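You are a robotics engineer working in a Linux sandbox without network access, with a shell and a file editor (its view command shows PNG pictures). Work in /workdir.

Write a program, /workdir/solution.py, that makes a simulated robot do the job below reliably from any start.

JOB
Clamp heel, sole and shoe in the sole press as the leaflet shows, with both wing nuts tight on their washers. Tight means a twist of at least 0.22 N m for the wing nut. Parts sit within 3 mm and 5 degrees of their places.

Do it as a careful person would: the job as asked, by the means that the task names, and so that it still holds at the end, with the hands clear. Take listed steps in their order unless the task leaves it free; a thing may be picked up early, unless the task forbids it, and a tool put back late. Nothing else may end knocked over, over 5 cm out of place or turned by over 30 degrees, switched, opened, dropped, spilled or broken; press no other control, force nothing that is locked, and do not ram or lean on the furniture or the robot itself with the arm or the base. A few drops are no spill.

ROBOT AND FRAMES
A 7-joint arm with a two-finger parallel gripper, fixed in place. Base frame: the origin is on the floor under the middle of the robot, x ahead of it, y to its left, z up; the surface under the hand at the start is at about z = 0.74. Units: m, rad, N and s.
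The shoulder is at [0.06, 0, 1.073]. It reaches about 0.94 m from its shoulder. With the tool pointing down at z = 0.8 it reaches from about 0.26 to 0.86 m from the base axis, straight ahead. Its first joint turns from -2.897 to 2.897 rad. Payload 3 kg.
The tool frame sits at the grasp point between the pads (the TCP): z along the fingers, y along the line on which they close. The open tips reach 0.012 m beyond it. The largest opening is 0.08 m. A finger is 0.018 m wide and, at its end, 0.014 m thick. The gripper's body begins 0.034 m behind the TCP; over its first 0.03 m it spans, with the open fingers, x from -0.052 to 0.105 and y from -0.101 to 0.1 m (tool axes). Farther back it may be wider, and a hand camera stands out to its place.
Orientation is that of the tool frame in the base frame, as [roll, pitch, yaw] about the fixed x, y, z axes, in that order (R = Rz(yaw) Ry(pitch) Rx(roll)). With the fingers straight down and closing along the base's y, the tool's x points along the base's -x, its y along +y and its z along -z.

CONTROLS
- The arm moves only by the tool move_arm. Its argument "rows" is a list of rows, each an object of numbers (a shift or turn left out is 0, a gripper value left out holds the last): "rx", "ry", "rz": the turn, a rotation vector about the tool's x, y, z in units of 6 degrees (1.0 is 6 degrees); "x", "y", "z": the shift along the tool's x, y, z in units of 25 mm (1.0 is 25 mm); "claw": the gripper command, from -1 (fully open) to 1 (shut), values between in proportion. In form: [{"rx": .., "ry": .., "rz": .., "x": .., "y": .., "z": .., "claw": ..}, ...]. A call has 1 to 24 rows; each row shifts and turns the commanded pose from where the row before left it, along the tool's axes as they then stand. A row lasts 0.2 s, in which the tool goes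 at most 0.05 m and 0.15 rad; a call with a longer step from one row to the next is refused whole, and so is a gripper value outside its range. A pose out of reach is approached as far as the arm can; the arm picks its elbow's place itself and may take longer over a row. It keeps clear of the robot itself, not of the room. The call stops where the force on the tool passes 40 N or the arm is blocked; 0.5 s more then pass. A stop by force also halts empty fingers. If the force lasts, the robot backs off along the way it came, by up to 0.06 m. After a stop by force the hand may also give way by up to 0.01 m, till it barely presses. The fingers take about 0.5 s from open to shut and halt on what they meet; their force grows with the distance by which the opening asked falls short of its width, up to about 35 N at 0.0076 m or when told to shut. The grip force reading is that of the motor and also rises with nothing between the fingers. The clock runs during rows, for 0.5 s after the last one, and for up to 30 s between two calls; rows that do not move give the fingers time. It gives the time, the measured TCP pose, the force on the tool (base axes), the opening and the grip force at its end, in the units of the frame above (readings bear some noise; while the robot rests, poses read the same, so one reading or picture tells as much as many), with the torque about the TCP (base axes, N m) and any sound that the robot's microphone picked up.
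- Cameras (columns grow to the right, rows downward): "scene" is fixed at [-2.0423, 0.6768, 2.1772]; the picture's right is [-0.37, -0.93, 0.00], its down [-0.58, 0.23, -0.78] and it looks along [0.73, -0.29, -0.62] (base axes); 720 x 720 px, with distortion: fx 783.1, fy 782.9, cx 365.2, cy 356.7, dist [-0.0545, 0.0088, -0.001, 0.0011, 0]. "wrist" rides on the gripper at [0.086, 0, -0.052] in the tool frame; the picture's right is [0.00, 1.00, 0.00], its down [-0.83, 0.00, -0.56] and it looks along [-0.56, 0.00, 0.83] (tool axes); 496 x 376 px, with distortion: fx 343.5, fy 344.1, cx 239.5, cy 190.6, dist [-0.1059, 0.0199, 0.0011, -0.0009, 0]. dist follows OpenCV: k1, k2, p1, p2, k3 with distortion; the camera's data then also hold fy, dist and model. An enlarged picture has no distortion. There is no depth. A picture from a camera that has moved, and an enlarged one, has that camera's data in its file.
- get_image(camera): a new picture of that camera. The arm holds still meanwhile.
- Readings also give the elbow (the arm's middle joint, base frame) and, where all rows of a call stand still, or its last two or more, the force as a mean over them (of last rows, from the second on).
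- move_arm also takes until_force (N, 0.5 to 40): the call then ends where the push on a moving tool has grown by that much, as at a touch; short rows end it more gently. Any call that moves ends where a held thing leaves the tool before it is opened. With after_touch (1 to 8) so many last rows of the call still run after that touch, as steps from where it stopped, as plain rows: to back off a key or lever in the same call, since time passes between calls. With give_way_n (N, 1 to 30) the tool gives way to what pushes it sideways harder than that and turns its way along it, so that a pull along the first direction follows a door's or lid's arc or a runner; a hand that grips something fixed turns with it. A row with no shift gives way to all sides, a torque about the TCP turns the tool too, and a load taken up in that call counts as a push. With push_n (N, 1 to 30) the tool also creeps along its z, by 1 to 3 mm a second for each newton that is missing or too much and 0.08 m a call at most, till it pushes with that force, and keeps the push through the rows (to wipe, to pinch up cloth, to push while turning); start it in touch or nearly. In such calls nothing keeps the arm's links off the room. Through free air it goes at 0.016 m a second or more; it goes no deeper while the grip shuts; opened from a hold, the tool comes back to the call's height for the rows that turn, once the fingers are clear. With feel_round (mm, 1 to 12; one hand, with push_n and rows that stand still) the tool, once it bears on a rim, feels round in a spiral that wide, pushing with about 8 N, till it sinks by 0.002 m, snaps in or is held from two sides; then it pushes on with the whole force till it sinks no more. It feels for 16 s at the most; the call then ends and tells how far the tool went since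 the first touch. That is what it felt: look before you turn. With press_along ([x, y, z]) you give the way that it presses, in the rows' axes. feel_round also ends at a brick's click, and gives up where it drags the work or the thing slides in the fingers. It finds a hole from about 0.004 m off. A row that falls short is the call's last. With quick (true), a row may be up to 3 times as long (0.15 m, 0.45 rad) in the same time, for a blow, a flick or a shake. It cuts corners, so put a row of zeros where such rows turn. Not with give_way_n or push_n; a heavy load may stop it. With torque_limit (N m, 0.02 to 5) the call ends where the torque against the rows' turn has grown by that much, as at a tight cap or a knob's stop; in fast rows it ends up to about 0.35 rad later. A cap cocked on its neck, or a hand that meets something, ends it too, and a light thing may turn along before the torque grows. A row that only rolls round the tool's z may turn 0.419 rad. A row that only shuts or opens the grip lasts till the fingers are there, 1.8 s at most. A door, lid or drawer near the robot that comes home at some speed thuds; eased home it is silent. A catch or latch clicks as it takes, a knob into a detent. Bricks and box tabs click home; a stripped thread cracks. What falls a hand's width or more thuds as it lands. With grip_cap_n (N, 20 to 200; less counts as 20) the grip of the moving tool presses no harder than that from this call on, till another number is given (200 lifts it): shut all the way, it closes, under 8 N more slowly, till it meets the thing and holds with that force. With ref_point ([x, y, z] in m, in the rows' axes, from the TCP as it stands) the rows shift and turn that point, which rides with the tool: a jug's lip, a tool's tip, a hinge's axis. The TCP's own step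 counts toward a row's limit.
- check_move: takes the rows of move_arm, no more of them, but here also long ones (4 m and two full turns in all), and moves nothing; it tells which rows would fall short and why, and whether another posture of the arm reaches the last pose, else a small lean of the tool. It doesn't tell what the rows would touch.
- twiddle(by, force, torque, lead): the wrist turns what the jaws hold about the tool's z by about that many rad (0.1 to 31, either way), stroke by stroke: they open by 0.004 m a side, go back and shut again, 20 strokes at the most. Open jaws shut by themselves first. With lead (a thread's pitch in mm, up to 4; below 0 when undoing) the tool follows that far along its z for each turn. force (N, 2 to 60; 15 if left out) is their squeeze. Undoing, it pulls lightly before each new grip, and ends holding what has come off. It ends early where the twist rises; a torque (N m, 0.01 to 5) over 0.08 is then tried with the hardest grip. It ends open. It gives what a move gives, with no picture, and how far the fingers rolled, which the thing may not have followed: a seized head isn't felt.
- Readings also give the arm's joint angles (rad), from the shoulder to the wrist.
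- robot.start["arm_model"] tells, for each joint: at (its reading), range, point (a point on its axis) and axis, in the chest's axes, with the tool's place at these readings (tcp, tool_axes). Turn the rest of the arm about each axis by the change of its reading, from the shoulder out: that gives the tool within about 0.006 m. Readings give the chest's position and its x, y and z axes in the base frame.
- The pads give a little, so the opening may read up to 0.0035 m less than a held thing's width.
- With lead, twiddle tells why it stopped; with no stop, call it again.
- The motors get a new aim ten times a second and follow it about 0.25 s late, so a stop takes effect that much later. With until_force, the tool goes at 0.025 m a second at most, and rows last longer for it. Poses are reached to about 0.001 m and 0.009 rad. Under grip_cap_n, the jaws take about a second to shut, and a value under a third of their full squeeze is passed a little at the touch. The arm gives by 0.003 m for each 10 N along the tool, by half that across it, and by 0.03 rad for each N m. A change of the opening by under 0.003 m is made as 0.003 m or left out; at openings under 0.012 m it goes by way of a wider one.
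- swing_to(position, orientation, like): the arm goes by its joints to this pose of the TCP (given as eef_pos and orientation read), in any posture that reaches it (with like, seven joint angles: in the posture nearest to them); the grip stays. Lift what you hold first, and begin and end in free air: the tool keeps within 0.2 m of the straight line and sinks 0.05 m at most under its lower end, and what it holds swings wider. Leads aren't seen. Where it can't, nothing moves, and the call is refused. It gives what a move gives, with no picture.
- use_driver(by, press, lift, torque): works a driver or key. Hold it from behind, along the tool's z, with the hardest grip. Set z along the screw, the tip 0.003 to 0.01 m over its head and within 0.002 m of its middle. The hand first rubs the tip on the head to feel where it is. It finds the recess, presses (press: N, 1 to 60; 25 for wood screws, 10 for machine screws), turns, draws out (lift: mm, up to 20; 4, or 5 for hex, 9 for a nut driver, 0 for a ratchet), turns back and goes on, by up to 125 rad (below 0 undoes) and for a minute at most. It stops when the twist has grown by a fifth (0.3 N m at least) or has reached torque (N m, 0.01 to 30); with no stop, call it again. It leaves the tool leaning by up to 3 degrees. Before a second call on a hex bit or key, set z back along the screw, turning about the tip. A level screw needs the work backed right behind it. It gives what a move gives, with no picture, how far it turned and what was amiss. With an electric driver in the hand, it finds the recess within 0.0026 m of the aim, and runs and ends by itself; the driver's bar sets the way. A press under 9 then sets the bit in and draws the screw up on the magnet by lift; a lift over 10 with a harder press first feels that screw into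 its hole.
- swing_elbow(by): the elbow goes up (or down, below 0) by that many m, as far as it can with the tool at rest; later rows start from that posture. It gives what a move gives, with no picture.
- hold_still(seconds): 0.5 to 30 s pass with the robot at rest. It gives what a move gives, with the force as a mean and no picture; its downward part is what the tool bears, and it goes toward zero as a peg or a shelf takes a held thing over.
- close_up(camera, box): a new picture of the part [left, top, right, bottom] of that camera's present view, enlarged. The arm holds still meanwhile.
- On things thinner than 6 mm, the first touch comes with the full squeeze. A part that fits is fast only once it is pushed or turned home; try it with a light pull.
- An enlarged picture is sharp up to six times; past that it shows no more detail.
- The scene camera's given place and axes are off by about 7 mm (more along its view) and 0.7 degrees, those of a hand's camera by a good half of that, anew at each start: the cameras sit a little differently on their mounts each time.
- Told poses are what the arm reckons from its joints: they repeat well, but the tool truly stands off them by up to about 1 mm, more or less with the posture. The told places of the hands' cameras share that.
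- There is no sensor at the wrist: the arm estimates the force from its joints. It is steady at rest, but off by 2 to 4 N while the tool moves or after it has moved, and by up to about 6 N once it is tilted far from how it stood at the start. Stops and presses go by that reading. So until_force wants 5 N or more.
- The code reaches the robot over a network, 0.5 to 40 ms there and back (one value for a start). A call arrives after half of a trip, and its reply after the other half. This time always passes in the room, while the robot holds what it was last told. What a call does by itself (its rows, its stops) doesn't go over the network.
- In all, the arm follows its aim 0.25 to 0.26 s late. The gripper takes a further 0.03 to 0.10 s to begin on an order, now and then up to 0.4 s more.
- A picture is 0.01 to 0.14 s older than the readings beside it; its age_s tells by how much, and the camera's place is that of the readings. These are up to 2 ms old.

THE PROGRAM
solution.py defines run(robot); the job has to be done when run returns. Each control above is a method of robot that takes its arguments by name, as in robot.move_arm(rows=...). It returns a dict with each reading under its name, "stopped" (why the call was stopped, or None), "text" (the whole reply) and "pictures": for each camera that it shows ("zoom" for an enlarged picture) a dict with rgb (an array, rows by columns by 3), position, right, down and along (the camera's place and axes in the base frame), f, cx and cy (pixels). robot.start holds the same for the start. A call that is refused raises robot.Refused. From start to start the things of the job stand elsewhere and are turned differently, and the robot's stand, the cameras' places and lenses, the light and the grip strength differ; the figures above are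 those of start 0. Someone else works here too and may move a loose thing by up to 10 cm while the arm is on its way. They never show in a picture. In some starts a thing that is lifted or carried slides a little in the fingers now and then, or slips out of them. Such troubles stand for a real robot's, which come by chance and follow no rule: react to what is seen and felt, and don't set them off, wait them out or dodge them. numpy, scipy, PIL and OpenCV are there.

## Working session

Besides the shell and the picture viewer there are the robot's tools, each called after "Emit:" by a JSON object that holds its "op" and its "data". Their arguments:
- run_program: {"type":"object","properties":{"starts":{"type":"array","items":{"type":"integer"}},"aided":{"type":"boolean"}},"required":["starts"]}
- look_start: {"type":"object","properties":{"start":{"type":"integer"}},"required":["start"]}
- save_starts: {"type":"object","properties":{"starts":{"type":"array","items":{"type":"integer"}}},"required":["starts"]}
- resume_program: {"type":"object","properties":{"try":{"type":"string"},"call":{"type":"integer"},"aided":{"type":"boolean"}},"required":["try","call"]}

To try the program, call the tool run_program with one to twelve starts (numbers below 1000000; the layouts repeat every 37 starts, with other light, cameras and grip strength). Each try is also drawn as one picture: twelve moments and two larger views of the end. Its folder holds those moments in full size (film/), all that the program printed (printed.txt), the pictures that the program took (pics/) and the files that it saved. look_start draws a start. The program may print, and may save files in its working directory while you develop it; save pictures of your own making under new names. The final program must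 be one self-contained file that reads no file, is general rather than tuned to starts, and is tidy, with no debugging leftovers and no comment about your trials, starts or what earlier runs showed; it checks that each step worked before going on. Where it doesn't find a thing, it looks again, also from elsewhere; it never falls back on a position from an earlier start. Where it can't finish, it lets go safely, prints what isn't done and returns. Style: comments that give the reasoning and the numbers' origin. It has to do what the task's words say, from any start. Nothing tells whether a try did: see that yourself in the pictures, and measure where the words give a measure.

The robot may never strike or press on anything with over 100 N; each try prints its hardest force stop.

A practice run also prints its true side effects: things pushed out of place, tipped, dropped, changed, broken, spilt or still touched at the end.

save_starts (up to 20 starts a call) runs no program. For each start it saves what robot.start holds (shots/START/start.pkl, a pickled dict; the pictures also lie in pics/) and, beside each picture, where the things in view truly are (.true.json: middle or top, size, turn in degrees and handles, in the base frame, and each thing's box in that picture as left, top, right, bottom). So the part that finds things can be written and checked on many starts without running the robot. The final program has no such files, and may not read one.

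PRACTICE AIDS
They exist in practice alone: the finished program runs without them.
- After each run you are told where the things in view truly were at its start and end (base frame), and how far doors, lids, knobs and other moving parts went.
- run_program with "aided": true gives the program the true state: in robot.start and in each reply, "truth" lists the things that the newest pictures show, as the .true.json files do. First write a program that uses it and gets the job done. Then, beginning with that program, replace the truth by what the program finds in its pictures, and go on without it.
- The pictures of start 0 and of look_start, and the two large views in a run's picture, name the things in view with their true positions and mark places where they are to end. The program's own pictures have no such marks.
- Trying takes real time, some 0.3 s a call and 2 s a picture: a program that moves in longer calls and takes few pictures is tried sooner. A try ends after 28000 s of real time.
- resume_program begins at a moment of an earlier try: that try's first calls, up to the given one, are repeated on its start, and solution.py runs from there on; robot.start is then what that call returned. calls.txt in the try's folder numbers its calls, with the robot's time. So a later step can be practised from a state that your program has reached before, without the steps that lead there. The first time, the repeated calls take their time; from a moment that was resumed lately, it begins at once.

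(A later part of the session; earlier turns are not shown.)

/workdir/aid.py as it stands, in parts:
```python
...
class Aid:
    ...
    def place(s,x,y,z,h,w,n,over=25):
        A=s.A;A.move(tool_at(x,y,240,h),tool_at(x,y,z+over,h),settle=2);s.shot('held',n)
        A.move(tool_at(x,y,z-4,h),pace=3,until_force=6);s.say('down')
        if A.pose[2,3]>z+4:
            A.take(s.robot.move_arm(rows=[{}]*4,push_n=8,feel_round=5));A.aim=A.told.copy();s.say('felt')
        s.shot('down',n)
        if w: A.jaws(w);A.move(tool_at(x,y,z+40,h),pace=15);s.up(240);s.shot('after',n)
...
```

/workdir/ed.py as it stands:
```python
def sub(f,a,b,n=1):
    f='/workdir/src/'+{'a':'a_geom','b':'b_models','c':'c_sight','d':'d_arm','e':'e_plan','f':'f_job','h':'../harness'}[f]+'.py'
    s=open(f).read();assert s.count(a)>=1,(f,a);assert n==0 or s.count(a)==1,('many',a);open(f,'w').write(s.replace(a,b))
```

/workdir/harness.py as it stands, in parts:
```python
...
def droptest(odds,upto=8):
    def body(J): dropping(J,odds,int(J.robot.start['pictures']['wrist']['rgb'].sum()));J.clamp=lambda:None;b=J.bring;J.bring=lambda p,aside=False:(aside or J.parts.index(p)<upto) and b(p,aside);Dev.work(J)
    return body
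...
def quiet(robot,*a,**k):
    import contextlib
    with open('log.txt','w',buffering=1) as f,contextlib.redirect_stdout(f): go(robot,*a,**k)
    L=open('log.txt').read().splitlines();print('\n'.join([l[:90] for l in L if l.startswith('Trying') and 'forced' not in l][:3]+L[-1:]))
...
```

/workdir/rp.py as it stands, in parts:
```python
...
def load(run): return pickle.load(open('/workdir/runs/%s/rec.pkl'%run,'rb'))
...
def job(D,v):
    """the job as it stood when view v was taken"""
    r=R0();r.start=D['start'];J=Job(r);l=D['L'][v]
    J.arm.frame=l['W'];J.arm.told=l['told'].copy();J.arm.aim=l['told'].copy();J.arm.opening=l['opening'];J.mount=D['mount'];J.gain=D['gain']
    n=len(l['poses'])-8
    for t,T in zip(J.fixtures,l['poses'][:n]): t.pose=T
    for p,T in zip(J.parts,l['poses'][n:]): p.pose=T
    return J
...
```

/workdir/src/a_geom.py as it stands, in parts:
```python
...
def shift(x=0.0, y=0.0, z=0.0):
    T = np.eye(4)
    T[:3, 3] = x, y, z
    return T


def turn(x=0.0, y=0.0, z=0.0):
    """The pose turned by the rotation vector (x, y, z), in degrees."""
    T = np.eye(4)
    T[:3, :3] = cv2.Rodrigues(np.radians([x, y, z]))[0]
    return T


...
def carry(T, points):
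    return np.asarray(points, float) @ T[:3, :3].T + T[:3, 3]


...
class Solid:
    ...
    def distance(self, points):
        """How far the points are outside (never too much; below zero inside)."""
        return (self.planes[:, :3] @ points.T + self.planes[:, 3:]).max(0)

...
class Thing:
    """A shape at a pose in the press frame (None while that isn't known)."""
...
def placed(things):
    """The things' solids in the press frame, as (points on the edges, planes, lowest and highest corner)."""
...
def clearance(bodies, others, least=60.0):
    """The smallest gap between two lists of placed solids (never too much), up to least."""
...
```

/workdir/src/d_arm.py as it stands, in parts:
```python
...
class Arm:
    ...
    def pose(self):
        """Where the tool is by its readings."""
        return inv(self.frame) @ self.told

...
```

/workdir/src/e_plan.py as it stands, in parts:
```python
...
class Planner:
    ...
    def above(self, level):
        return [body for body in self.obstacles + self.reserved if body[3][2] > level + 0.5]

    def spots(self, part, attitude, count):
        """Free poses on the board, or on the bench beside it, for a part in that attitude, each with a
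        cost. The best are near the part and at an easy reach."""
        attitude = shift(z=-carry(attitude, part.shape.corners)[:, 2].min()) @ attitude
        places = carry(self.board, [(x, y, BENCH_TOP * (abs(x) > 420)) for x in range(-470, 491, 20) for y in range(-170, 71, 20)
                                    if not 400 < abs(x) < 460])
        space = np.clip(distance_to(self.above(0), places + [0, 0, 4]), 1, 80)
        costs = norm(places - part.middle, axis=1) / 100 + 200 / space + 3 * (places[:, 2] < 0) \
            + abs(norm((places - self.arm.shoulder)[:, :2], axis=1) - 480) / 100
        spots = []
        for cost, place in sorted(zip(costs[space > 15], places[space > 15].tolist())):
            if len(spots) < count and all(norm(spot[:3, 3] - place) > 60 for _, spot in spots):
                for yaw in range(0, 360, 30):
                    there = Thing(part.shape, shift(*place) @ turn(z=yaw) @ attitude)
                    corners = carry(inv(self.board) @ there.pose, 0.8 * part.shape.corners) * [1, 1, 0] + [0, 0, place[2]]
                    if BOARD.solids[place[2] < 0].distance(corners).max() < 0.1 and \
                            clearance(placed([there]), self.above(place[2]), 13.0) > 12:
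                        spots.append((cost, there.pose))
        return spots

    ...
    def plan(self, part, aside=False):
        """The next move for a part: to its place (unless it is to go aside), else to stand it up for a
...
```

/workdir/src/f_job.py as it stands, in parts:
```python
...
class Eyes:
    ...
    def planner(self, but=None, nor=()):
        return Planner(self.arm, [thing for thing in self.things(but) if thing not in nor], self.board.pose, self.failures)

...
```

View /workdir/m.png

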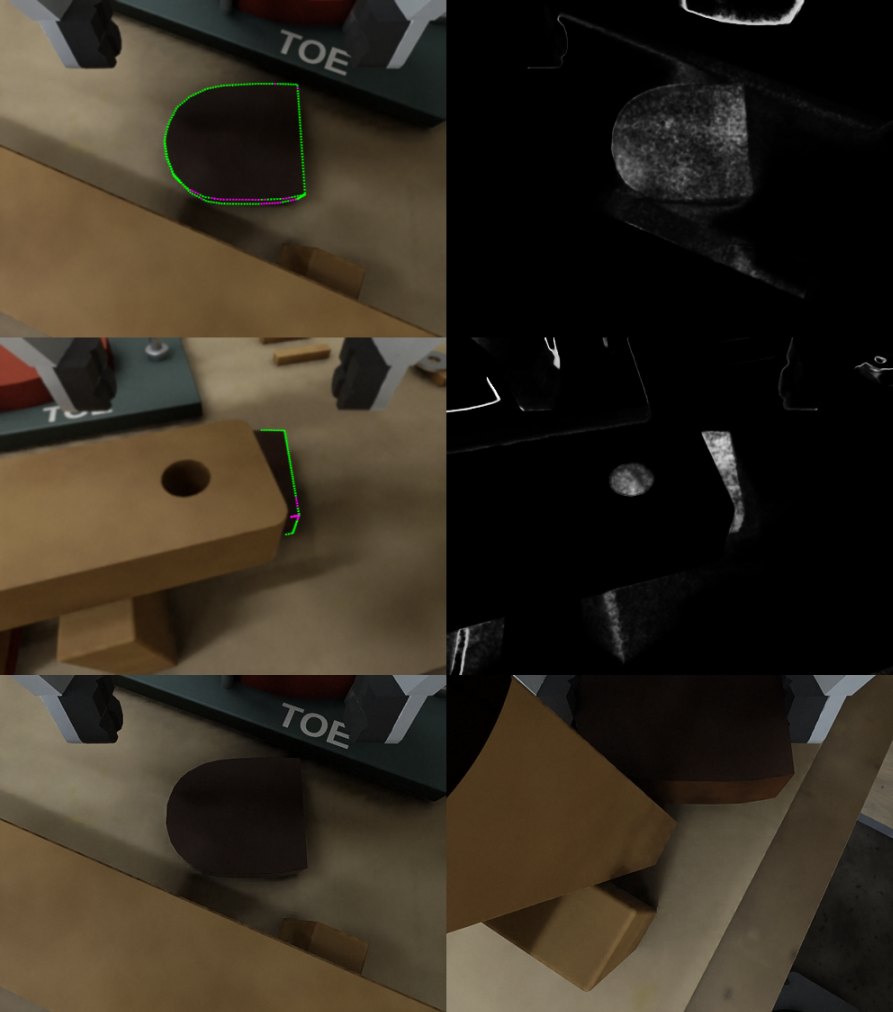

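```bash
cd /workdir && export OMP_NUM_THREADS=1 OPENBLAS_NUM_THREADS=1 && python - <<'E'
from ed import sub
sub('e','''                    there = Thing(part.shape, shift(*place) @ turn(z=yaw) @ attitude)
                    corners = carry(inv(self.board) @ there.pose, 0.8 * part.shape.corners) * [1, 1, 0] + [0, 0, place[2]]
                    if BOARD.solids[place[2] < 0].distance(corners).max() < 0.1 and \\
                            clearance(placed([there]), self.above(place[2]), 13.0) > 12:
                        spots.append((cost, there.pose))
''','''                    pose = shift(*place) @ turn(z=yaw) @ attitude
                    corners = carry(inv(self.board) @ pose, 0.8 * part.shape.corners) * [1, 1, 0] + [0, 0, place[2]]
                    way_down = (placed([Thing(part.shape, shift(z=z) @ pose)]) for z in (0, 35, 70, 105))
                    if BOARD.solids[place[2] < 0].distance(corners).max() < 0.1 and \\
                            all(clearance(bodies, self.above(place[2]), 13.0) > 12 for bodies in way_down):
                        spots.append((cost, pose))
''')
E
cat > q1.py <<'E'
from rp import *
D=load('033_start54');J=job(D,35)
for k in (0,1,2):
    p=J.parts[k];t=time.time();P=J.planner(but=p);s=P.spots(p,np.eye(4),60);t1=time.time();pl=P.plan(p);print(len(s),t1-t,time.time()-t1,pl.cost,pl.pose[:3,3])
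E
python q1.py; cat harness.py | sed -n 1,200p; cat drop_wrap.py solution.py | head -30
```

```text
61 0.10550642013549805 4.216984272003174 34.236058660338685 [ 230. -170.    0.]
7 0.38424086570739746 3.0019984245300293 6.6262102913430105 [ 0.   0.  30.5]
17 0.47388243675231934 0.4700465202331543 7.511356814708499 [ 0.   0.  36.3]
import sys; sys.path.insert(0,"/workdir/src")
import pickle,time,traceback,os
import f_job
from f_job import *
np.set_printoptions(precision=1,suppress=True,linewidth=200)
TN={'heel':'heel block','sole':'leather sole','shoe':'small patent shoe','bar':'press bar','washer':'press washer','wing':'wing nut'}
def six(T): return None if T is None else '(%.1f %.1f %.1f y%.1f t%.1f)'%(*T[:3,3],np.degrees(np.arctan2(T[1,0],T[0,0])),tilt_of(T))
class Spy:
    def __init__(s,r,n=0): s.r=r;s.start=r.start;s.Refused=r.Refused;s.n=n;s.truth=[];s.time=0
    def __getattr__(s,k):
        def f(**a):
            s.n+=1
            try: d=getattr(s.r,k)(**a)
            except s.r.Refused as e: print('   REFUSED',k,str(e)[:150]);raise
            if k=='close_up': s.truth=d.get('truth',[])
            else:
                s.time=d.get('time',s.time)
                if d.get('stopped') and 'as was asked' not in d['stopped']: print('   #%d STOP'%s.n,d['stopped'][:110])
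                if norm(d.get('contact_force',0))>15: print('   #%d FORCE'%s.n,d['contact_force'])
            return d
        return f
class Dev(Job):
    def __init__(s,robot,n=0): super().__init__(Spy(robot,n));s.L=[];s.tag='';s.states={}
    def travel(s,*a,**k):
        try: super().travel(*a,**k)
        except Mishap: s.say('  travel failed',six(inv(a[0])@s.arm.pose),s.state(),s.arm.reply['joint angles']);raise
    def say(s,*a): print('#%d %.0fs v%d'%(s.robot.n,s.robot.time,len(s.L)),*a)
    def state(s): A=s.arm;return '%s h%.1f F%s M%.2f o%.1f q3 %.1f'%(A.pose[:3,3],heading_of(A.pose),np.array(A.reply['contact_force']),A.torque,A.opening,A.reply['joint angles'][2])
    def err(s,part,pose=None):
        pose=part.pose if pose is None else pose
        T=[(carry(inv(s.arm.frame),np.multiply(t['centre'],1000)),wrap(t['yaw']-yaw_of(s.arm.frame)),t['tilt']) for t in s.robot.truth if t['name']==TN[part.name.split()[0]]]
        if not T: return ''
        if pose is None: return 'truly %s'%[(p.round().tolist(),round(y),t) for p,y,t in T]
        c=carry(pose,part.shape.middle);p,y,t=min(T,key=lambda q:norm(q[0]-c));return 'truth-%s y%.0f t%d'%(p-c,y,t)
    def snap(s,*a):
        v=super().snap(*a);s.L.append(dict(tag=s.tag,n=s.robot.n,pic=dict(rgb=v.rgb,f=v.f,cx=v.centre[0]+.5,cy=v.centre[1]+.5),told=s.arm.told,opening=v.opening,truth=s.robot.truth,W=s.arm.frame,poses=[t.pose for t in s.fixtures+s.parts],load=s.load and s.load.pose));return v
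    def keep(s): s.states[s.robot.n]=dict(W=s.arm.frame,aim=s.arm.aim,mount=s.mount,gain=s.gain,fix=[t.pose for t in s.fixtures],parts=[(p.pose,p.fitted) for p in s.parts])
    def restore(s,run,n):
        D=pickle.load(open('/workdir/runs/%s/rec.pkl'%run,'rb'));d=D['states'][n];s.arm.frame=d['W'];s.arm.aim=d['aim'];s.mount=d['mount'];s.gain=d['gain']
        for t,T in zip(s.fixtures,d['fix']): t.pose=T
        for p,(T,f) in zip(s.parts,d['parts']): p.pose=T;p.fitted=f
    def calibrate(s,p): s.tag='cal';r=super().calibrate(p);s.say('cal',r,six(s.arm.frame),(inv(CAMERA)@s.mount)[:3,3]);return r
    def find_leaflet(s): s.tag='leaflet';super().find_leaflet();s.say('leaflet',six(s.fixtures[-1].pose),[(carry(inv(s.arm.frame),np.multiply(t['centre'],1000)),round(wrap(t['yaw']-yaw_of(s.arm.frame)))) for t in s.robot.truth if 'leaf' in t['name']])
    def survey(s,*a): s.tag='survey';super().survey(*a);s.say('survey',[None if p.pose is None else p.middle[:2].round().astype(int).tolist() for p in s.parts])
    def inspect(s,p,*a): s.tag='inspect '+p.name;r=super().inspect(p,*a);s.say('inspect',p.name,r,'%.2f'%LAST[0],six(p.pose),s.err(p));return r
    def follow_fixtures(s,v): W=s.arm.frame;L=s.leaflet.pose;super().follow_fixtures(v);s.say('  fixtures',six(inv(W)@s.arm.frame),six(inv(L)@s.leaflet.pose))
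    def check_fitted(s,v):
        n=sum(p.fitted for p in s.parts);top=s.parts[min(n,4)-1];T=top.pose;super().check_fitted(v)
        if n: s.say('  fitted',n,sum(p.fitted for p in s.parts),'%.2f'%agreement(top.shape,T,v))
    def refit_press(s,*a,**k): W=s.arm.frame;super().refit_press(*a,**k);s.say('  refit',six(inv(W)@s.arm.frame))
    def locate(s,p): s.keep();s.say('LOCATE',p.name);return super().locate(p)
    def pick(s,p,g):
        s.tag='pick '+p.name;T=p.pose@g.pose;s.say('pick',p.name[:4],'w%.0f c%.0f tw%.0f ln%.0f'%(g.width,g.cost,s.arm.twist(T),norm(lean_of(T))),'tips'*int(g.by_touch));B=p.pose;r=super().pick(p,g);s.say('  picked',(p.pose-B)[:3,3],s.state());return r
    def see_load(s,p,v): B=s.load.pose;super().see_load(p,v);s.say('  load',carry(s.load.pose,p.shape.middle)-carry(B,p.shape.middle),rotvec(s.load.pose@inv(B)),s.err(p,v[-1].tool@s.load.pose))
    def put(s,p,g,T,fitting):
        s.tag='put '+p.name;s.say('put',six(T),'ln%.0f'%norm(lean_of(T@g.pose)))
        try: super().put(p,g,T,fitting)
        finally: s.say('  down',s.load and six(s.arm.pose@s.load.pose),s.state())
    def lower(s,T,*a,**k):
        r=super().lower(T,*a,**k)
        if r>(3.5 if s.load else 2.4): s.say('  short %.1f'%r,s.state())
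        return r
    def drag(s,p):
        s.tag='drag';o=s.arm.move
        def move(*a,**k): r=o(*a,**k);s.say('  drag',s.state(),'ln%.0f'%norm(lean_of(s.arm.pose)));return r
        s.arm.move=move
        try: super().drag(p)
        finally: del s.arm.move
    def start_thread(s,n): super().start_thread(n);s.say('  started',six(s.arm.pose@s.load.pose),s.state())
    def reach_nut(s,n): s.tag='reach';B=n.pose;super().reach_nut(n);s.say('  reach',six(n.pose),'dyaw %.0f'%(wrap(2*(yaw_of(n.pose)-yaw_of(B)))/2),s.err(n))
    def leave_nut(s): s.say('  leave',s.state());super().leave_nut()
    def screw(s,n,*a,**k): s.keep();r=super().screw(n,*a,**k);s.say('screw',n.name[-4:],np.array(a),r);return r
    def gap_under(s,n,w): s.tag='gap';z=n.pose[2,3];r=super().gap_under(n,w);s.say('gap %.2f z %.2f expected %.2f'%(r,n.pose[2,3],z),s.err(n));return r
    def tighten(s,n):
        s.keep();M=[];o=s.arm.roll
        def roll(*a,**k): r=o(*a,**k);M.append(s.arm.torque);return r
        s.arm.roll=roll
        try: r=super().tighten(n)
        finally: del s.arm.roll
        s.say('tighten',n.name[-4:],r,len(M),M[-5:]);return r
    def clamp(s): s.keep();s.say('CLAMP');super().clamp()
    def save(s): pickle.dump(dict(L=s.L,states=s.states,start=dict(s.robot.start),mount=s.mount,gain=s.gain),open('rec.pkl','wb'))
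DROP={}
def dropping(J,odds,seed):
    """lets the first carry of each part go at a random moment"""
    rng=np.random.default_rng(seed);done=set();follow=J.arm.follow;put=J.put
    def put2(p,*a,**k):
        if p.name not in done and rng.random()<odds.get(p.name.split()[0],0): done.add(p.name);DROP['row']=int(rng.integers(2,23))
        return put(p,*a,**k)
    def follow2(path,**o):
        if 'row' not in DROP: return follow(path,**o)
        k=min(DROP.pop('row'),len(path)-3);w=J.arm.opening;real=J.arm.robot
        class R:
            def move_arm(s,rows,**o): rows[k]['claw']=float(np.clip(1-(max(w,10)+12)/40,-1,1));return real.move_arm(rows=rows,**o)
        J.arm.robot=R();follow(path[:k+2],**o);J.arm.robot=real;J.say('DROP',J.tag,J.arm.pose[:3,3]);J.arm.jaws(80);J.load=None;J.arm.reply['stopped']='forced drop';return False
    J.put=put2;J.arm.follow=follow2
def droptest(odds,upto=8):
    def body(J): dropping(J,odds,int(J.robot.start['pictures']['wrist']['rgb'].sum()));J.clamp=lambda:None;b=J.bring;J.bring=lambda p,aside=False:(aside or J.parts.index(p)<upto) and b(p,aside);Dev.work(J)
    return body
LAST=[0];_r=f_job.recognise
def rec(*a,**k): r=_r(*a,**k);LAST[0]=r[0];return r
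f_job.recognise=rec
def go(robot,body=None,resume=None):
    if resume:
        D=pickle.load(open('/workdir/runs/%s/rec.pkl'%resume[0],'rb'));now=robot.start;spy=Spy(robot);spy.start=D['start'];robot=type('R',(),dict(start=D['start'],Refused=robot.Refused,__getattr__=lambda s,k,r=robot:getattr(r,k)))()
    J=Dev(robot,resume[1] if resume else 0)
    if resume: J.arm.take(now if 'eef_pos' in now else J.robot.hold_still(seconds=0.5));J.restore(*resume)
    try: (body or Dev.work)(J);J.say('DONE')
    except (Stuck,Mishap) as e: J.say('NOT DONE',e)
    except Exception: print(traceback.format_exc()[-900:])
    finally: J.save()
    J.withdraw()
def quiet(robot,*a,**k):
    import contextlib
    with open('log.txt','w',buffering=1) as f,contextlib.redirect_stdout(f): go(robot,*a,**k)
    L=open('log.txt').read().splitlines();print('\n'.join([l[:90] for l in L if l.startswith('Trying') and 'forced' not in l][:3]+L[-1:]))
def resumed(robot,cases):
    """cases: (run, call, body); the one whose time fits is taken"""
    def when(r,n): return [float(l.split()[1]) for l in open('/workdir/runs/%s/calls.txt'%r) if l.split()[0]==str(n)][0]
    r,n,body=min(cases,key=lambda c:abs(when(*c[:2])-robot.start['time']));quiet(robot,body,(r,n))
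def rest(J):
    for p in J.parts:
        if not p.fitted: J.bring(p)
    J.clamp()
def only(k): return lambda J:J.bring(J.parts[k])
def steps(k,n):
    def body(J):
        p=J.parts[k]
        for _ in range(n):
            try: J.locate(p);J.advance(p,False)
            except Mishap as e: print('Trying again',e);p.pose=None
        J.locate(p)
    return body
import sys; sys.path.insert(0,"/workdir")
from harness import *
def run(robot): quiet(robot,droptest(dict(heel=1,sole=1,shoe=1,bar=1,washer=1,wing=1)))
import sys; sys.path.insert(0,"/workdir")
from harness import *
def run(robot): quiet(robot,droptest(dict(heel=0.5,sole=1,shoe=1),3))
```

```bash
cd /workdir && cat > solution.py <<'E'
import sys; sys.path.insert(0,"/workdir")
from harness import *
def run(robot): quiet(robot,droptest(dict(bar=0.8,washer=0.6,wing=0.7)))
E
cp -r src old/src_v5
```

```text
(no output)
```

Emit:
{"op": "run_program", "data": {"starts": [37,41,42,44,47,48,49,50,51,53], "aided": true}}

```text
start 37: the program ran to its end; ended at 1838 s after 916 calls; force stops 0; side effects: none; picture: runs/034_start37/film.png
truly, at the start (base frame, m): heel block middle [0.61, 0.243, 0.761], turned -138.0 degrees; leather sole middle [0.089, 0.592, 0.76], turned 45.0 degrees; small patent shoe middle [0.171, 0.511, 0.784], turned 45.0 degrees; press bar middle [0.286, 0.253, 0.765], turned -45.0 degrees; press washer middle [0.641, 0.139, 0.758], turned -45.0 degrees; press washer middle [0.599, 0.097, 0.758], turned -45.0 degrees; wing nut middle [0.499, 0.146, 0.76], turned -51.0 degrees; wing nut middle [0.664, 0.1, 0.76], turned 73.0 degrees; sole press middle [0.39, 0.376, 0.821], turned -45.0 degrees; sole press leaflet middle [0.526, 0.593, 0.873], turned -53.0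 degrees; press board middle [0.348, 0.334, 0.772], turned -45.0 degrees
truly, at the end (base frame, m): heel block middle [0.328, 0.439, 0.771], turned -45.0 degrees; leather sole middle [0.092, 0.583, 0.76], turned 28.0 degrees; small patent shoe middle [0.171, 0.511, 0.784], turned 45.0 degrees; press bar middle [0.307, 0.298, 0.791], turned -8.0 degrees; wing nut middle [0.499, 0.146, 0.76], turned -51.0 degrees; wing nut middle [0.664, 0.1, 0.76], turned 73.0 degrees; wooden linen tray middle [-0.181, 0.785, 0.762], turned -45.0 degrees
Trying again: the bar is no longer where it was.
Trying again: the sole did not go down.
Trying again: the sole did not go down.
#914 1835s v145 NOT DONE the sole could not be fitted

start 41: the program ran to its end; ended at 1197 s after 575 calls; force stops 1, the hardest at 40 N; side effects: none; picture: runs/034_start41/film.png
truly, at the start (base frame, m): heel block middle [0.722, 0.206, 0.761], turned -58.0 degrees; leather sole middle [0.195, 0.557, 0.76], turned 45.0 degrees; small patent shoe middle [0.277, 0.476, 0.784], turned 45.0 degrees; press bar middle [0.376, 0.19, 0.765], turned 10.0 degrees; press washer middle [0.747, 0.104, 0.758], turned -45.0 degrees; press washer middle [0.705, 0.062, 0.758], turned -45.0 degrees; wing nut middle [0.802, 0.036, 0.753], turned 84.0 degrees; wing nut middle [0.586, -0.043, 0.76], turned 59.0 degrees
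truly, at the end (base frame, m): heel block middle [0.435, 0.404, 0.771], turned -45.0 degrees; leather sole middle [0.496, 0.341, 0.782], turned -45.0 degrees; small patent shoe middle [0.497, 0.342, 0.82], turned -45.0 degrees; press bar middle [0.498, 0.34, 0.848], turned -45.0 degrees; press washer middle [0.602, 0.235, 0.883], turned -70.0 degrees; press washer middle [0.391, 0.446, 0.883], turned -64.0 degrees; wing nut middle [0.602, 0.235, 0.902], turned -52.0 degrees; wing nut middle [0.39, 0.447, 0.902], turned -27.0 degrees; sole press middle [0.496, 0.341, 0.821], turned -45.0 degrees; press board middle [0.454, 0.299, 0.772], turned -45.0 degrees; sole press leaflet middle [0.666, 0.511, 0.873], turned -45.0 degrees
Trying again: the shoe is no longer where it was.
#573 1192s v157 DONE

start 42: the program ran to its end; ended at 1027 s after 481 calls; force stops 0; side effects: none; picture: runs/034_start42/film.png
truly, at the start (base frame, m): heel block middle [0.733, 0.363, 0.757], turned -7.0 degrees; leather sole middle [0.196, 0.698, 0.76], turned 45.0 degrees; small patent shoe middle [0.277, 0.617, 0.784], turned 45.0 degrees; press bar middle [0.348, 0.361, 0.765], turned -50.0 degrees; press washer middle [0.747, 0.245, 0.758], turned -45.0 degrees; press washer middle [0.705, 0.203, 0.758], turned -45.0 degrees; wing nut middle [0.625, 0.243, 0.76], turned 134.0 degrees; wing nut middle [0.578, 0.099, 0.76], turned 155.0 degrees; press board middle [0.454, 0.44, 0.772], turned -45.0 degrees; sole press middle [0.496, 0.482, 0.821], turned -45.0 degrees
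truly, at the end (base frame, m): heel block middle [0.435, 0.544, 0.771], turned -45.0 degrees; leather sole middle [0.497, 0.483, 0.782], turned -45.0 degrees; small patent shoe middle [0.497, 0.483, 0.82], turned -45.0 degrees; press bar middle [0.497, 0.482, 0.848], turned -45.0 degrees; press washer middle [0.602, 0.377, 0.883], turned 148.0 degrees; wing nut middle [0.602, 0.376, 0.902], turned 136.0 degrees; wing nut middle [0.39, 0.588, 0.903], turned 27.0 degrees; sole press middle [0.496, 0.482, 0.821], turned -45.0 degrees; press board middle [0.454, 0.44, 0.772], turned -45.0 degrees
#479 1022s v132 DONE

start 44: the program ran to its end; ended at 1041 s after 453 calls; force stops 1, the hardest at 40 N; side effects: none; picture: runs/034_start44/film.png
truly, at the start (base frame, m): heel block middle [0.715, 0.352, 0.765], turned 112.0 degrees; leather sole middle [0.231, 0.734, 0.76], turned 45.0 degrees; small patent shoe middle [0.312, 0.652, 0.784], turned 45.0 degrees; press bar middle [0.53, 0.305, 0.788], turned -43.0 degrees; press washer middle [0.783, 0.281, 0.758], turned -45.0 degrees; press washer middle [0.74, 0.238, 0.758], turned -45.0 degrees; wing nut middle [0.353, 0.356, 0.748], turned -35.0 degrees; wing nut middle [0.841, 0.34, 0.76], turned 126.0 degrees
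truly, at the end (base frame, m): leather sole middle [0.53, 0.518, 0.782], turned -46.0 degrees; small patent shoe middle [0.525, 0.522, 0.82], turned -46.0 degrees; press bar middle [0.53, 0.518, 0.848], turned -45.0 degrees; press washer middle [0.557, 0.249, 0.75], turned -8.0 degrees; wing nut middle [0.353, 0.356, 0.748], turned -35.0 degrees; wing nut middle [0.841, 0.34, 0.76], turned 126.0 degrees
Trying again: the fingers met something at the washer at the toe.
Trying again: a move was stopped in row 6: the force on the tool passed its limit at 40 N

start 47: the program ran to its end; ended at 1074 s after 522 calls; force stops 0; side effects: none; picture: runs/034_start47/film.png
truly, at the start (base frame, m): heel block middle [0.673, -0.237, 0.763], turned -94.0 degrees; leather sole middle [0.582, 0.355, 0.76], turned 0.0 degrees; small patent shoe middle [0.582, 0.24, 0.784], turned 0.0 degrees; press bar middle [0.463, 0.016, 0.765], turned 62.0 degrees; wing nut middle [0.409, -0.237, 0.753], turned -37.0 degrees; press board middle [0.582, -0.01, 0.772], turned -90.0 degrees; sole press middle [0.642, -0.01, 0.821], turned -90.0 degrees; sole press leaflet middle [0.898, -0.005, 0.873], turned -102.0 degrees
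truly, at the end (base frame, m): heel block middle [0.643, 0.076, 0.771], turned -90.0 degrees; leather sole middle [0.643, -0.011, 0.782], turned -90.0 degrees; small patent shoe middle [0.643, -0.011, 0.82], turned -90.0 degrees; press bar middle [0.643, -0.011, 0.848], turned -90.0 degrees; press washer middle [0.643, -0.16, 0.883], turned 113.0 degrees; wing nut middle [0.642, -0.16, 0.902], turned -96.0 degrees; wing nut middle [0.642, 0.14, 0.902], turned 113.0 degrees; sole press middle [0.642, -0.01, 0.821], turned -90.0 degrees; press board middle [0.582, -0.01, 0.772], turned -90.0 degrees; sole press leaflet middle [0.898, -0.005, 0.873], turned -102.0 degrees
Trying again: the wing nut at the toe is no longer where it was.
#520 1069s v142 DONE

start 48: the program ran to its end; ended at 1085 s after 520 calls; force stops 1, the hardest at 40 N; side effects: none; picture: runs/034_start48/film.png
truly, at the start (base frame, m): heel block middle [0.572, 0.26, 0.763], turned -108.0 degrees; leather sole middle [0.054, 0.628, 0.76], turned 45.0 degrees; small patent shoe middle [0.136, 0.546, 0.784], turned 45.0 degrees; press bar middle [0.261, 0.297, 0.765], turned 139.0 degrees; press washer middle [0.606, 0.175, 0.758], turned -45.0 degrees; press washer middle [0.564, 0.132, 0.758], turned -45.0 degrees; wing nut middle [0.571, 0.011, 0.753], turned -59.0 degrees; wing nut middle [0.539, 0.178, 0.76], turned -55.0 degrees
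truly, at the end (base frame, m): heel block middle [0.293, 0.473, 0.771], turned -45.0 degrees; leather sole middle [0.356, 0.412, 0.782], turned -45.0 degrees; small patent shoe middle [0.356, 0.412, 0.82], turned -45.0 degrees; press bar middle [0.356, 0.411, 0.848], turned -45.0 degrees; press washer middle [0.461, 0.306, 0.883], turned 16.0 degrees; wing nut middle [0.461, 0.305, 0.902], turned -43.0 degrees; wing nut middle [0.249, 0.517, 0.902], turned 170.0 degrees; sole press middle [0.355, 0.411, 0.821], turned -45.0 degrees; press board middle [0.313, 0.369, 0.772], turned -45.0 degrees; sole press leaflet middle [0.529, 0.628, 0.873], turned -45.0 degrees
#518 1079s v136 DONE

start 49: the program ran to its end; ended at 1621 s after 779 calls; force stops 0; side effects: none; picture: runs/034_start49/film.png
truly, at the start (base frame, m): heel block middle [0.616, 0.235, 0.765], turned 45.0 degrees; leather sole middle [0.125, 0.628, 0.76], turned 45.0 degrees; small patent shoe middle [0.206, 0.546, 0.784], turned 45.0 degrees; press bar middle [0.339, 0.316, 0.769], turned -45.0 degrees; press washer middle [0.677, 0.175, 0.758], turned -45.0 degrees; press washer middle [0.634, 0.132, 0.758], turned -45.0 degrees; wing nut middle [0.447, 0.081, 0.76], turned -157.0 degrees; wing nut middle [0.729, 0.288, 0.747], turned 131.0 degrees; press board middle [0.383, 0.369, 0.772], turned -45.0 degrees; sole press middle [0.426, 0.412, 0.821], turned -45.0 degrees
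truly, at the end (base frame, m): heel block middle [0.365, 0.475, 0.771], turned -45.0 degrees; leather sole middle [0.426, 0.413, 0.782], turned -45.0 degrees; small patent shoe middle [0.426, 0.412, 0.82], turned -45.0 degrees; press bar middle [0.425, 0.413, 0.848], turned -45.0 degrees; press washer middle [0.531, 0.306, 0.883], turned -86.0 degrees; wing nut middle [0.532, 0.306, 0.902], turned 133.0 degrees; wing nut middle [0.32, 0.518, 0.902], turned 165.0 degrees; sole press middle [0.426, 0.412, 0.821], turned -45.0 degrees; press board middle [0.383, 0.369, 0.772], turned -45.0 degrees; sole press leaflet middle [0.677, 0.522, 0.873], turned -51.0 degrees
Trying again: the heel is no longer where it was.
Trying again: the sole did not go down.
Trying again: the fingers met something at the bar.
#777 1616s v202 DONE

start 50: the program ran to its end; ended at 1146 s after 536 calls; force stops 0; side effects: none; picture: runs/034_start50/film.png
truly, at the start (base frame, m): heel block middle [0.69, 0.396, 0.757], turned -159.0 degrees; leather sole middle [0.16, 0.734, 0.76], turned 45.0 degrees; small patent shoe middle [0.241, 0.652, 0.784], turned 45.0 degrees; press bar middle [0.343, 0.444, 0.765], turned -62.0 degrees; press washer middle [0.712, 0.281, 0.758], turned -45.0 degrees; press washer middle [0.67, 0.239, 0.758], turned -45.0 degrees; wing nut middle [0.51, 0.252, 0.76], turned 73.0 degrees; wing nut middle [0.818, 0.342, 0.747], turned -46.0 degrees
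truly, at the end (base frame, m): heel block middle [0.4, 0.58, 0.771], turned -45.0 degrees; leather sole middle [0.461, 0.519, 0.782], turned -45.0 degrees; small patent shoe middle [0.461, 0.518, 0.82], turned -45.0 degrees; press bar middle [0.46, 0.519, 0.848], turned -45.0 degrees; press washer middle [0.567, 0.412, 0.883], turned -78.0 degrees; wing nut middle [0.567, 0.412, 0.902], turned 137.0 degrees; sole press middle [0.461, 0.518, 0.821], turned -45.0 degrees; press board middle [0.418, 0.475, 0.772], turned -45.0 degrees; sole press leaflet middle [0.713, 0.647, 0.873], turned -39.0 degrees
Trying again: the shoe is no longer where it was.
#534 1142s v141 DONE

start 51: the program ran to its end; ended at 1869 s after 871 calls; force stops 2, the hardest at 40 N; side effects: none; picture: runs/034_start51/film.png
truly, at the start (base frame, m): heel block middle [0.793, 0.2, 0.765], turned 45.0 degrees; leather sole middle [0.302, 0.592, 0.76], turned 45.0 degrees; small patent shoe middle [0.383, 0.511, 0.784], turned 45.0 degrees; press bar middle [0.475, 0.28, 0.765], turned -83.0 degrees; press washer middle [0.853, 0.139, 0.758], turned -45.0 degrees; wing nut middle [0.63, 0.083, 0.76], turned 90.0 degrees; wing nut middle [0.847, 0.231, 0.76], turned 159.0 degrees; press board middle [0.56, 0.334, 0.772], turned -45.0 degrees; sole press middle [0.602, 0.376, 0.821], turned -45.0 degrees; sole press leaflet middle [0.772, 0.546, 0.873], turned -45.0 degrees
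truly, at the end (base frame, m): heel block middle [0.543, 0.438, 0.771], turned -45.0 degrees; leather sole middle [0.604, 0.377, 0.782], turned -45.0 degrees; small patent shoe middle [0.603, 0.378, 0.82], turned -45.0 degrees; press bar middle [0.604, 0.377, 0.848], turned -45.0 degrees; press washer middle [0.709, 0.271, 0.883], turned 136.0 degrees; press washer middle [0.498, 0.483, 0.883], turned 176.0 degrees; wing nut middle [0.71, 0.271, 0.902], turned -35.0 degrees; wing nut middle [0.497, 0.483, 0.902], turned -30.0 degrees; sole press middle [0.603, 0.377, 0.821], turned -45.0 degrees; press board middle [0.561, 0.334, 0.772], turned -45.0 degrees; sole press leaflet middle [0.772, 0.546, 0.873], turned -45.0 degrees
Trying again: the wing nut at the heel did not come up.
Trying again: the wing nut at the heel did not come up.
Trying again: the wing nut at the heel did not come up.
#869 1865s v233 DONE

start 53: the program ran to its end; ended at 812 s after 384 calls; force stops 0; side effects: none; picture: runs/034_start53/film.png
truly, at the start (base frame, m): heel block middle [0.7, -0.205, 0.765], turned -99.0 degrees; leather sole middle [0.632, 0.405, 0.76], turned 0.0 degrees; small patent shoe middle [0.632, 0.29, 0.784], turned 0.0 degrees; press bar middle [0.522, 0.04, 0.789], turned -90.0 degrees; press washer middle [0.702, -0.305, 0.758], turned -90.0 degrees; press washer middle [0.642, -0.305, 0.758], turned -90.0 degrees; wing nut middle [0.461, -0.338, 0.751], turned -59.0 degrees; wing nut middle [0.571, -0.344, 0.76], turned -96.0 degrees; press board middle [0.632, 0.04, 0.772], turned -90.0 degrees; sole press middle [0.692, 0.04, 0.821], turned -90.0 degrees
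truly, at the end (base frame, m): heel block middle [0.694, 0.127, 0.771], turned -90.0 degrees; leather sole middle [0.692, 0.04, 0.782], turned -90.0 degrees; small patent shoe middle [0.692, 0.038, 0.82], turned -90.0 degrees; press bar middle [0.693, 0.039, 0.848], turned -90.0 degrees; press washer middle [0.692, -0.109, 0.883], turned -73.0 degrees; wing nut middle [0.692, 0.19, 0.902], turned -63.0 degrees; wing nut middle [0.692, -0.11, 0.902], turned -89.0 degrees; sole press middle [0.692, 0.04, 0.821], turned -90.0 degrees; press board middle [0.632, 0.04, 0.772], turned -90.0 degrees; sole press leaflet middle [0.959, -0.029, 0.873], turned -89.0 degrees
#382 807s v106 DONE
```

```bash
cd /workdir; grep -v "refit\|fixtures\|LOCATE" runs/034_start37/log.txt | cut -c1-150 | sed -n 3,75p
```

```text
#25 46s v11 survey [[250, 62], [-366, -59], [-252, -59], [12, -160], [345, -49], [345, 11], [389, -1], None]
#36 87s v15 inspect bar True 0.88 (12.7 -144.7 15.7 y-0.1 t90.0) truth-[ 1.  -0.4  0.2] y0 t90
#36 87s v15 pick bar w18 c5 tw-93 ln0 
Trying again: the bar is no longer where it was.
#50 121s v20 survey [[250, 62], [-366, -60], [-252, -59], [0, -93], [345, -49], [345, 11], [389, -1], None]
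#58 152s v24 inspect bar True 0.87 (-0.1 -78.3 15.9 y0.1 t90.1) truth-[ 0.9 -0.3  0. ] y0 t90
#58 152s v24 pick bar w18 c11 tw-93 ln0 tips
#70 184s v25   picked [ 0.  -0.1 -0.1] [  8.9 -70.   36.7] h0.4 F[-0.3  0.6 -2.4] M-0.10 o17.8 q3 -0.4
#70 184s v25 put (0.0 -167.4 64.5 y180.0 t32.0) ln58
#71 187s v25 DROP put bar [ -9.7 -83.4 121.4]
#72 188s v25   travel failed (-0.4 -35.6 -71.8 y143.9 t44.2) [ -9.4 -83.6 121.8] h45.6 F[-0.5  1.3 -1.9] M-0.14 o80.0 q3 -0.6 [1.466, 0.119, -0.576, 2
#72 188s v25   down None [ -9.4 -83.6 121.8] h45.6 F[-0.5  1.3 -1.9] M-0.14 o80.0 q3 -0.6
Trying again: a move was forced drop.
#85 208s v29 survey [[250, 62], [-366, -59], [-252, -59], [-3, -118], [345, -49], [345, 11], [389, -1], [239, -85]]
#97 256s v33 inspect bar True 0.90 (-5.9 -112.3 55.2 y37.3 t23.4) truth-[ 0.1  0.2 -0. ] y37 t24
#103 273s v36 inspect heel True 0.86 (248.8 60.1 4.7 y-92.9 t7.1) truth-[ 0.1  0.6 -0.7] y-93 t8
#103 273s v36 pick heel w58 c5 tw18 ln7 
#114 292s v37   picked [ 0.3 -0.  -0.1] [249.   57.1  31.9] h87.2 F[-0.9  0.5 -2.5] M-0.04 o56.8 q3 0.1
#114 292s v37 put (-87.0 0.0 14.6 y0.0 t0.0) ln0
#117 301s v38   load [0.2 0.  0.2] [ 0. -0. -0.] truth-[ 0.1 -0.2 -0.1] y0 t1
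#122 310s v38   down (-87.3 0.4 14.7 y0.1 t0.2) [-82.5   1.1  30.3] h-180.0 F[-0.1  0.9 -0.2] M-0.12 o56.8 q3 0.4
#130 323s v41 inspect heel True 0.82 (-87.5 0.0 14.6 y0.1 t0.0) truth-[-0.2  0.5 -0.5] y0 t0
#139 341s v44 inspect sole True 0.91 (-365.4 -60.9 8.1 y90.1 t0.0) truth-[-0.1  0.1 -0. ] y90 t0
#139 341s v44 pick sole w53 c9 tw137 ln0 
#150 362s v45   picked [ 0.3  0.3 -0.1] [-369.3  -76.1   28.3] h-89.8 F[-1.1  0.4 -3.5] M-0.10 o53.4 q3 0.4
#150 362s v45 put (0.0 0.0 30.5 y0.0 t0.0) ln0
#153 369s v46   load [0.4 0.  0.1] [-0.   0.  -0.1] truth-[0.1 0.2 0.4] y0 t1
#158 376s v46   short 21.5 [-15.8   5.   57.7] h-179.8 F[ 0.2  2.1 -0.4] M-0.16 o53.2 q3 0.0
#160 378s v46   short 22.1 [-14.7   5.2  58.3] h179.9 F[-1.3  0.5 -0.1] M-0.09 o53.0 q3 0.1
#162 380s v46   short 21.8 [-14.7   5.4  58. ] h179.8 F[-1.1 -0.5 -1. ] M-0.14 o53.0 q3 0.1
#164 383s v46   short 22.3 [-17.    5.6  58.5] h-180.0 F[-0.9  1.3 -0.6] M-0.08 o53.0 q3 0.1
#166 385s v46   short 22.6 [-15.9   3.8  58.8] h-180.0 F[-1.1  0.9  0. ] M-0.08 o53.0 q3 0.1
#168 388s v46   short 22.9 [-15.6   3.7  59.1] h179.8 F[-1.2  1.3 -0.6] M-0.12 o53.0 q3 0.1
#170 390s v46   short 23.2 [-14.2   3.8  59.4] h179.9 F[-1.4  0.2 -0.7] M-0.05 o53.0 q3 0.1
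#172 392s v46   short 22.6 [-14.    5.4  58.8] h179.9 F[-0.7 -1.5 -0.6] M-0.04 o53.0 q3 0.1
#174 394s v46   short 21.3 [-17.    6.1  57.5] h-179.5 F[-3.1 -2.4 -0.2] M-0.03 o53.0 q3 0.1
#176 397s v46   short 22.1 [-17.2   5.3  58.3] h179.6 F[-0.6 -1.1 -0.6] M-0.12 o53.0 q3 0.1
#178 399s v46   short 22.9 [-16.7   3.4  59.1] h179.5 F[-0.5  2.  -0.6] M-0.19 o53.0 q3 0.1
#180 402s v46   short 23.3 [-14.2   3.7  59.5] h179.8 F[-0.1  3.6 -0.9] M-0.37 o53.0 q3 0.1
#182 404s v46   short 22.7 [-13.3   4.2  58.9] h-179.8 F[-0.6  3.2 -0.3] M-0.18 o53.0 q3 0.1
#182 404s v46   down (2.1 -0.3 50.6 y0.2 t0.3) [-13.3   4.2  58.9] h-179.8 F[-0.6  3.2 -0.3] M-0.18 o53.0 q3 0.1
#186 416s v46   short 25.3 [-369.2  -77.8   16.3] h-89.9 F[-1.1  0.   0.7] M-0.07 o52.8 q3 0.4
Trying again: the sole did not go down.
#197 435s v50   fitted 1 1 0.81
#197 435s v50 survey [[-88, 1], [-366, -61], [-252, -60], [-7, -112], [345, -49], [103, -51], [389, -1], [240, -85]]
#204 466s v53 inspect sole True 0.92 (-364.8 -61.9 8.3 y89.3 t0.0) truth-[ 0.   0.4 -0.2] y89 t0
#204 466s v53 pick sole w53 c13 tw136 ln5 
#216 489s v54   picked [ 0.1  0.3 -0.1] [-370.   -76.7   27.7] h-90.7 F[-1.2  0.  -2.5] M-0.17 o53.0 q3 0.4
#216 489s v54 put (0.0 0.0 30.5 y0.0 t0.0) ln5
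#219 497s v55   load [ 0.6 -0.   0.2] [0. 0. 0.] truth-[0.3 0.5 0.5] y0 t1
#224 503s v55   short 22.1 [-14.8   4.9  58. ] h-179.9 F[-0.4  0.3  2.3] M0.03 o52.8 q3 0.1
#226 505s v55   short 22.0 [-14.7   4.9  57.9] h-179.9 F[-0.7 -0.6  0.5] M-0.07 o52.8 q3 0.1
#228 507s v55   short 21.5 [-15.2   6.3  57.4] h-179.9 F[-0.7 -0.2  1. ] M-0.05 o52.8 q3 0.1
#230 510s v55   short 21.5 [-16.8   6.4  57.4] h-179.8 F[-1.8  0.3  0.7] M0.05 o52.8 q3 0.1
#232 512s v55   short 22.3 [-17.    4.1  58.2] h179.7 F[-1.4  0.1  0. ] M0.01 o52.8 q3 0.1
#234 515s v55   short 22.3 [-15.9   4.2  58.2] h-180.0 F[ 0.6  1.5 -0.5] M-0.05 o52.8 q3 0.1
#236 517s v55   short 22.4 [-14.4   4.5  58.3] h179.9 F[ 0.7  2.1 -0.4] M-0.01 o52.8 q3 0.1
#238 519s v55   short 21.9 [-13.7   5.9  57.8] h-179.6 F[-2.1  0.7  0.2] M0.01 o52.8 q3 0.1
#240 522s v55   short 21.4 [-17.1   6.2  57.3] h-179.8 F[-2.  -0.7 -1. ] M0.02 o52.7 q3 0.1
#242 524s v55   short 21.5 [-17.8   5.9  57.4] h179.9 F[-0.8 -1.5  0.4] M-0.01 o52.7 q3 0.1
#244 527s v55   short 22.6 [-17.1   3.5  58.5] h179.5 F[-0.2  2.5 -0.8] M-0.08 o52.7 q3 0.1
#246 529s v55   short 24.4 [-14.4   3.4  60.3] h179.7 F[ 0.7  2.9 -1.3] M-0.20 o52.7 q3 0.1
#248 532s v55   short 22.5 [-12.7   5.   58.4] h-179.5 F[-0.4  2.9  0.7] M-0.15 o52.7 q3 0.1
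#248 532s v55   down (2.9 0.3 50.6 y0.4 t0.1) [-12.7   5.   58.4] h-179.5 F[-0.4  2.9  0.7] M-0.15 o52.7 q3 0.1
#252 544s v55   short 25.1 [-371.   -79.9   16.1] h-90.3 F[-0.5 -0.3  0.2] M-0.08 o52.6 q3 0.4
Trying again: the sole did not go down.
#263 564s v59   fitted 1 1 0.78
#263 564s v59 survey [[-88, 1], [-366, -63], [-252, -59], [-20, -93], [345, -48], [101, -48], [390, 1], None]
#270 600s v62 inspect sole True 0.91 (-365.1 -63.3 8.2 y88.3 t0.0) truth-[ 0.3  0.3 -0.1] y88 t0
#270 600s v62 pick sole w53 c16 tw133 ln5 
#282 639s v63   picked [ 0.3  0.4 -0.1] [-368.9 -104.9   27.7] h-91.3 F[-1.4  0.2 -2.3] M-0.07 o54.1 q3 0.4
#282 639s v63 put (0.0 0.0 30.5 y0.0 t0.0) ln5
#285 646s v64   load [-0.5  0.2  0. ] [-0.   0.   0.3] truth-[0.5 0.8 0. ] y-1 t1
```

```bash
cd /workdir && grep -v "fixtures\|LOCATE" runs/034_start44/log.txt | cut -c1-160 | tail -62
```

```text
Trying again: the fingers met something at the washer at the toe.
#295 644s v84   fitted 5 5 0.59
#295 644s v84 survey [[-89, 1], [0, 0], [1, -1], [-1, 0], [-150, 0], [162, 39], [-11, -240], [344, 94]]
#301 661s v87 inspect washer at the toe True 0.72 (161.4 38.6 13.3 y179.6 t4.8) truth-[ 1.9 -0.8  1. ] y31 t0
#301 661s v87 pick wash w26 c28 tw-101 ln40 tips
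   #304 STOP stopped in row 6: the force on the tool passed its limit at 40 N (the readings are from after the stop); the c
#304 699s v87   travel failed (31.1 1.2 -40.7 y0.1 t0.7) [199.3  25.7 121.1] h-20.4 F[ 1.1 -3.2  1.6] M0.15 o79.7 q3 0.3 [0.201, 0.916, 0.312, 1.312, 0.543, 1.0
Trying again: a move was stopped in row 6: the force on the tool passed its limit at 40 N (the readings are from after the stop).
#314 716s v91   fitted 5 5 0.70
#314 716s v91 survey [[-89, 1], [0, 0], [1, -1], [-1, 0], [-150, 0], [163, 38], [-12, -240], [344, 94]]
#320 733s v94 inspect washer at the toe True 0.77 (163.0 37.2 14.7 y-172.0 t0.0) truth-[ 0.2  0.7 -0.4] y31 t0
#320 733s v94 pick wash w26 c27 tw-92 ln35 tips
#334 785s v95   picked [-0.3  0.4  0.1] [194.   33.1  63.9] h-12.0 F[ 0.6 -1.8  1. ] M0.03 o24.5 q3 0.3
#334 785s v95 put (210.0 -150.0 0.0 y-150.0 t0.0) ln35
#336 789s v96   load [-0.7  0.   0.1] [ 0.  0. -0.] truth-[ 0.4 -0.3  0.4] y53 t0
#341 796s v96   short 4.4 [ 210.3 -149.1   15.4] h10.3 F[-0.9 -1.4  0.3] M0.19 o24.5 q3 0.3
#341 796s v96   down (210.4 -149.0 0.4 y-149.8 t0.2) [ 210.3 -149.1   15.4] h10.3 F[-0.9 -1.4  0.3] M0.19 o24.5 q3 0.3
#349 810s v99 inspect washer at the toe True 0.84 (210.6 -149.4 0.3 y37.1 t0.0) truth-[0.8 0.7 0. ] y53 t0
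#349 810s v99 pick wash w26 c10 tw145 ln0 tips
#361 830s v100   picked [0.2 0.4 0. ] [ 210.8 -148.9   24.8] h-142.9 F[-0.9 -1.6 -1.2] M-0.21 o23.0 q3 0.6
#361 830s v100 put (150.0 0.0 132.8 y-9.5 t0.0) ln0
#366 839s v102   load [ 0.2  0.1 -0. ] [-0. -0. -0.] truth-[-0.2  1.   0.3] y12 t0
#366 839s v102   refit (0.2 -1.4 0.1 y-0.4 t0.0)
#371 846s v102   short 13.9 [149.6   0.8 156.6] h170.8 F[-0.5 -1.8  1.6] M0.05 o23.0 q3 0.5
#373 850s v102   down (151.1 0.4 132.2 y-9.7 t0.1) [150.9   0.5 144.6] h170.3 F[-2.  -2.7  3.6] M0.11 o23.0 q3 0.5
#381 861s v105   refit (-0.3 0.1 -0.0 y-0.0 t0.0)
#381 861s v105 inspect washer at the toe True 0.87 (149.6 0.6 132.6 y130.1 t0.0) truth-[ 1.  -0.   0.7] y12 t0
#387 872s v108   refit (0.3 0.3 -0.0 y-0.1 t0.0)
#387 872s v108 inspect shoe True 0.86 (-7.3 -0.4 36.3 y-0.0 t0.0) truth-[-0.1 -0.5  0.8] y-0 t0
#393 886s v111   refit (0.0 -0.0 -0.0 y-0.0 t0.0)
#393 886s v111 inspect washer at the toe True 0.87 (149.6 0.5 132.8 y134.6 t0.0) truth-[0.7 0.1 0.5] y13 t0
#393 886s v111 pick wash w26 c11 tw54 ln0 tips
#404 934s v112   picked [ 0.2 -0.3  0. ] [149.4   0.3 162. ] h134.6 F[-2.3 -1.2 -1.2] M-0.17 o23.0 q3 0.4
#404 934s v112 put (210.0 -170.0 0.0 y150.0 t0.0) ln0
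#406 939s v113   load [2.2 0.1 1.2] [-0.6 -0.1 -0.1] truth-[-0.4  0.7 -0.2] y38 t1
#411 945s v113   short 4.5 [ 207.6 -168.2   12.7] h149.9 F[-0.9  0.2  0.1] M-0.20 o23.0 q3 0.3
#411 945s v113   down (209.5 -169.4 0.5 y150.0 t0.2) [ 207.6 -168.2   12.7] h149.9 F[-0.9  0.2  0.1] M-0.20 o23.0 q3 0.3
#419 958s v116 inspect washer at the toe True 0.84 (209.3 -169.1 0.2 y161.3 t0.0) truth-[0.6 0.6 0.1] y38 t0
#428 974s v119   refit (0.1 -0.5 -0.0 y-0.0 t0.0)
#428 974s v119 inspect washer at the heel True 0.84 (-132.4 -16.4 132.9 y-5.9 t0.0) truth-[ 0.6 -0.   0.5] y-6 t0
#428 974s v119 pick wash w26 c10 tw-10 ln0 tips
#439 1021s v120   picked [-0.1 -0.2 -0. ] [-133.4  -17.3  154.9] h94.4 F[-1.1 -1.9 -3.1] M-0.25 o23.0 q3 -0.1
#439 1021s v120 put (-30.0 -150.0 0.0 y60.0 t0.0) ln0
#440 1022s v120 DROP put washer at the heel [-169.3  -24.6  173.3]
#441 1023s v120   travel failed (-173.9 -70.3 -141.4 y63.0 t0.1) [-169.3  -24.5  173.1] h97.0 F[ 0.4 -1.3  0. ] M-0.17 o79.7 q3 -0.1 [1.171, 0.635, -0.117, 1.54
#441 1023s v120   down None [-169.3  -24.5  173.1] h97.0 F[ 0.4 -1.3  0. ] M-0.17 o79.7 q3 -0.1
Trying again: a move was forced drop.
~~~~~^^^^^^^^^^^^^^^
  File "/workdir/src/c_sight.py", line 193, in agreement
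    depth, colour = view.paint([Thing(shape, pose)])
                    ~~~~~~~~~~^^^^^^^^^^^^^^^^^^^^^^
  File "/workdir/src/c_sight.py", line 79, in paint
    eye = carry(inv(thing.pose), self.camera[:3, 3])
                ~~~^^^^^^^^^^^^
    _assert_stacked_square(a)
    ~~~~~~~~~~~~~~~~~~~~~~^^^
    raise LinAlgError('%d-dimensional array given. Array must be '
            'at least two-dimensional' % a.ndim)
numpy.linalg.LinAlgError: 0-dimensional array given. Array must be at least two-dimensional
```

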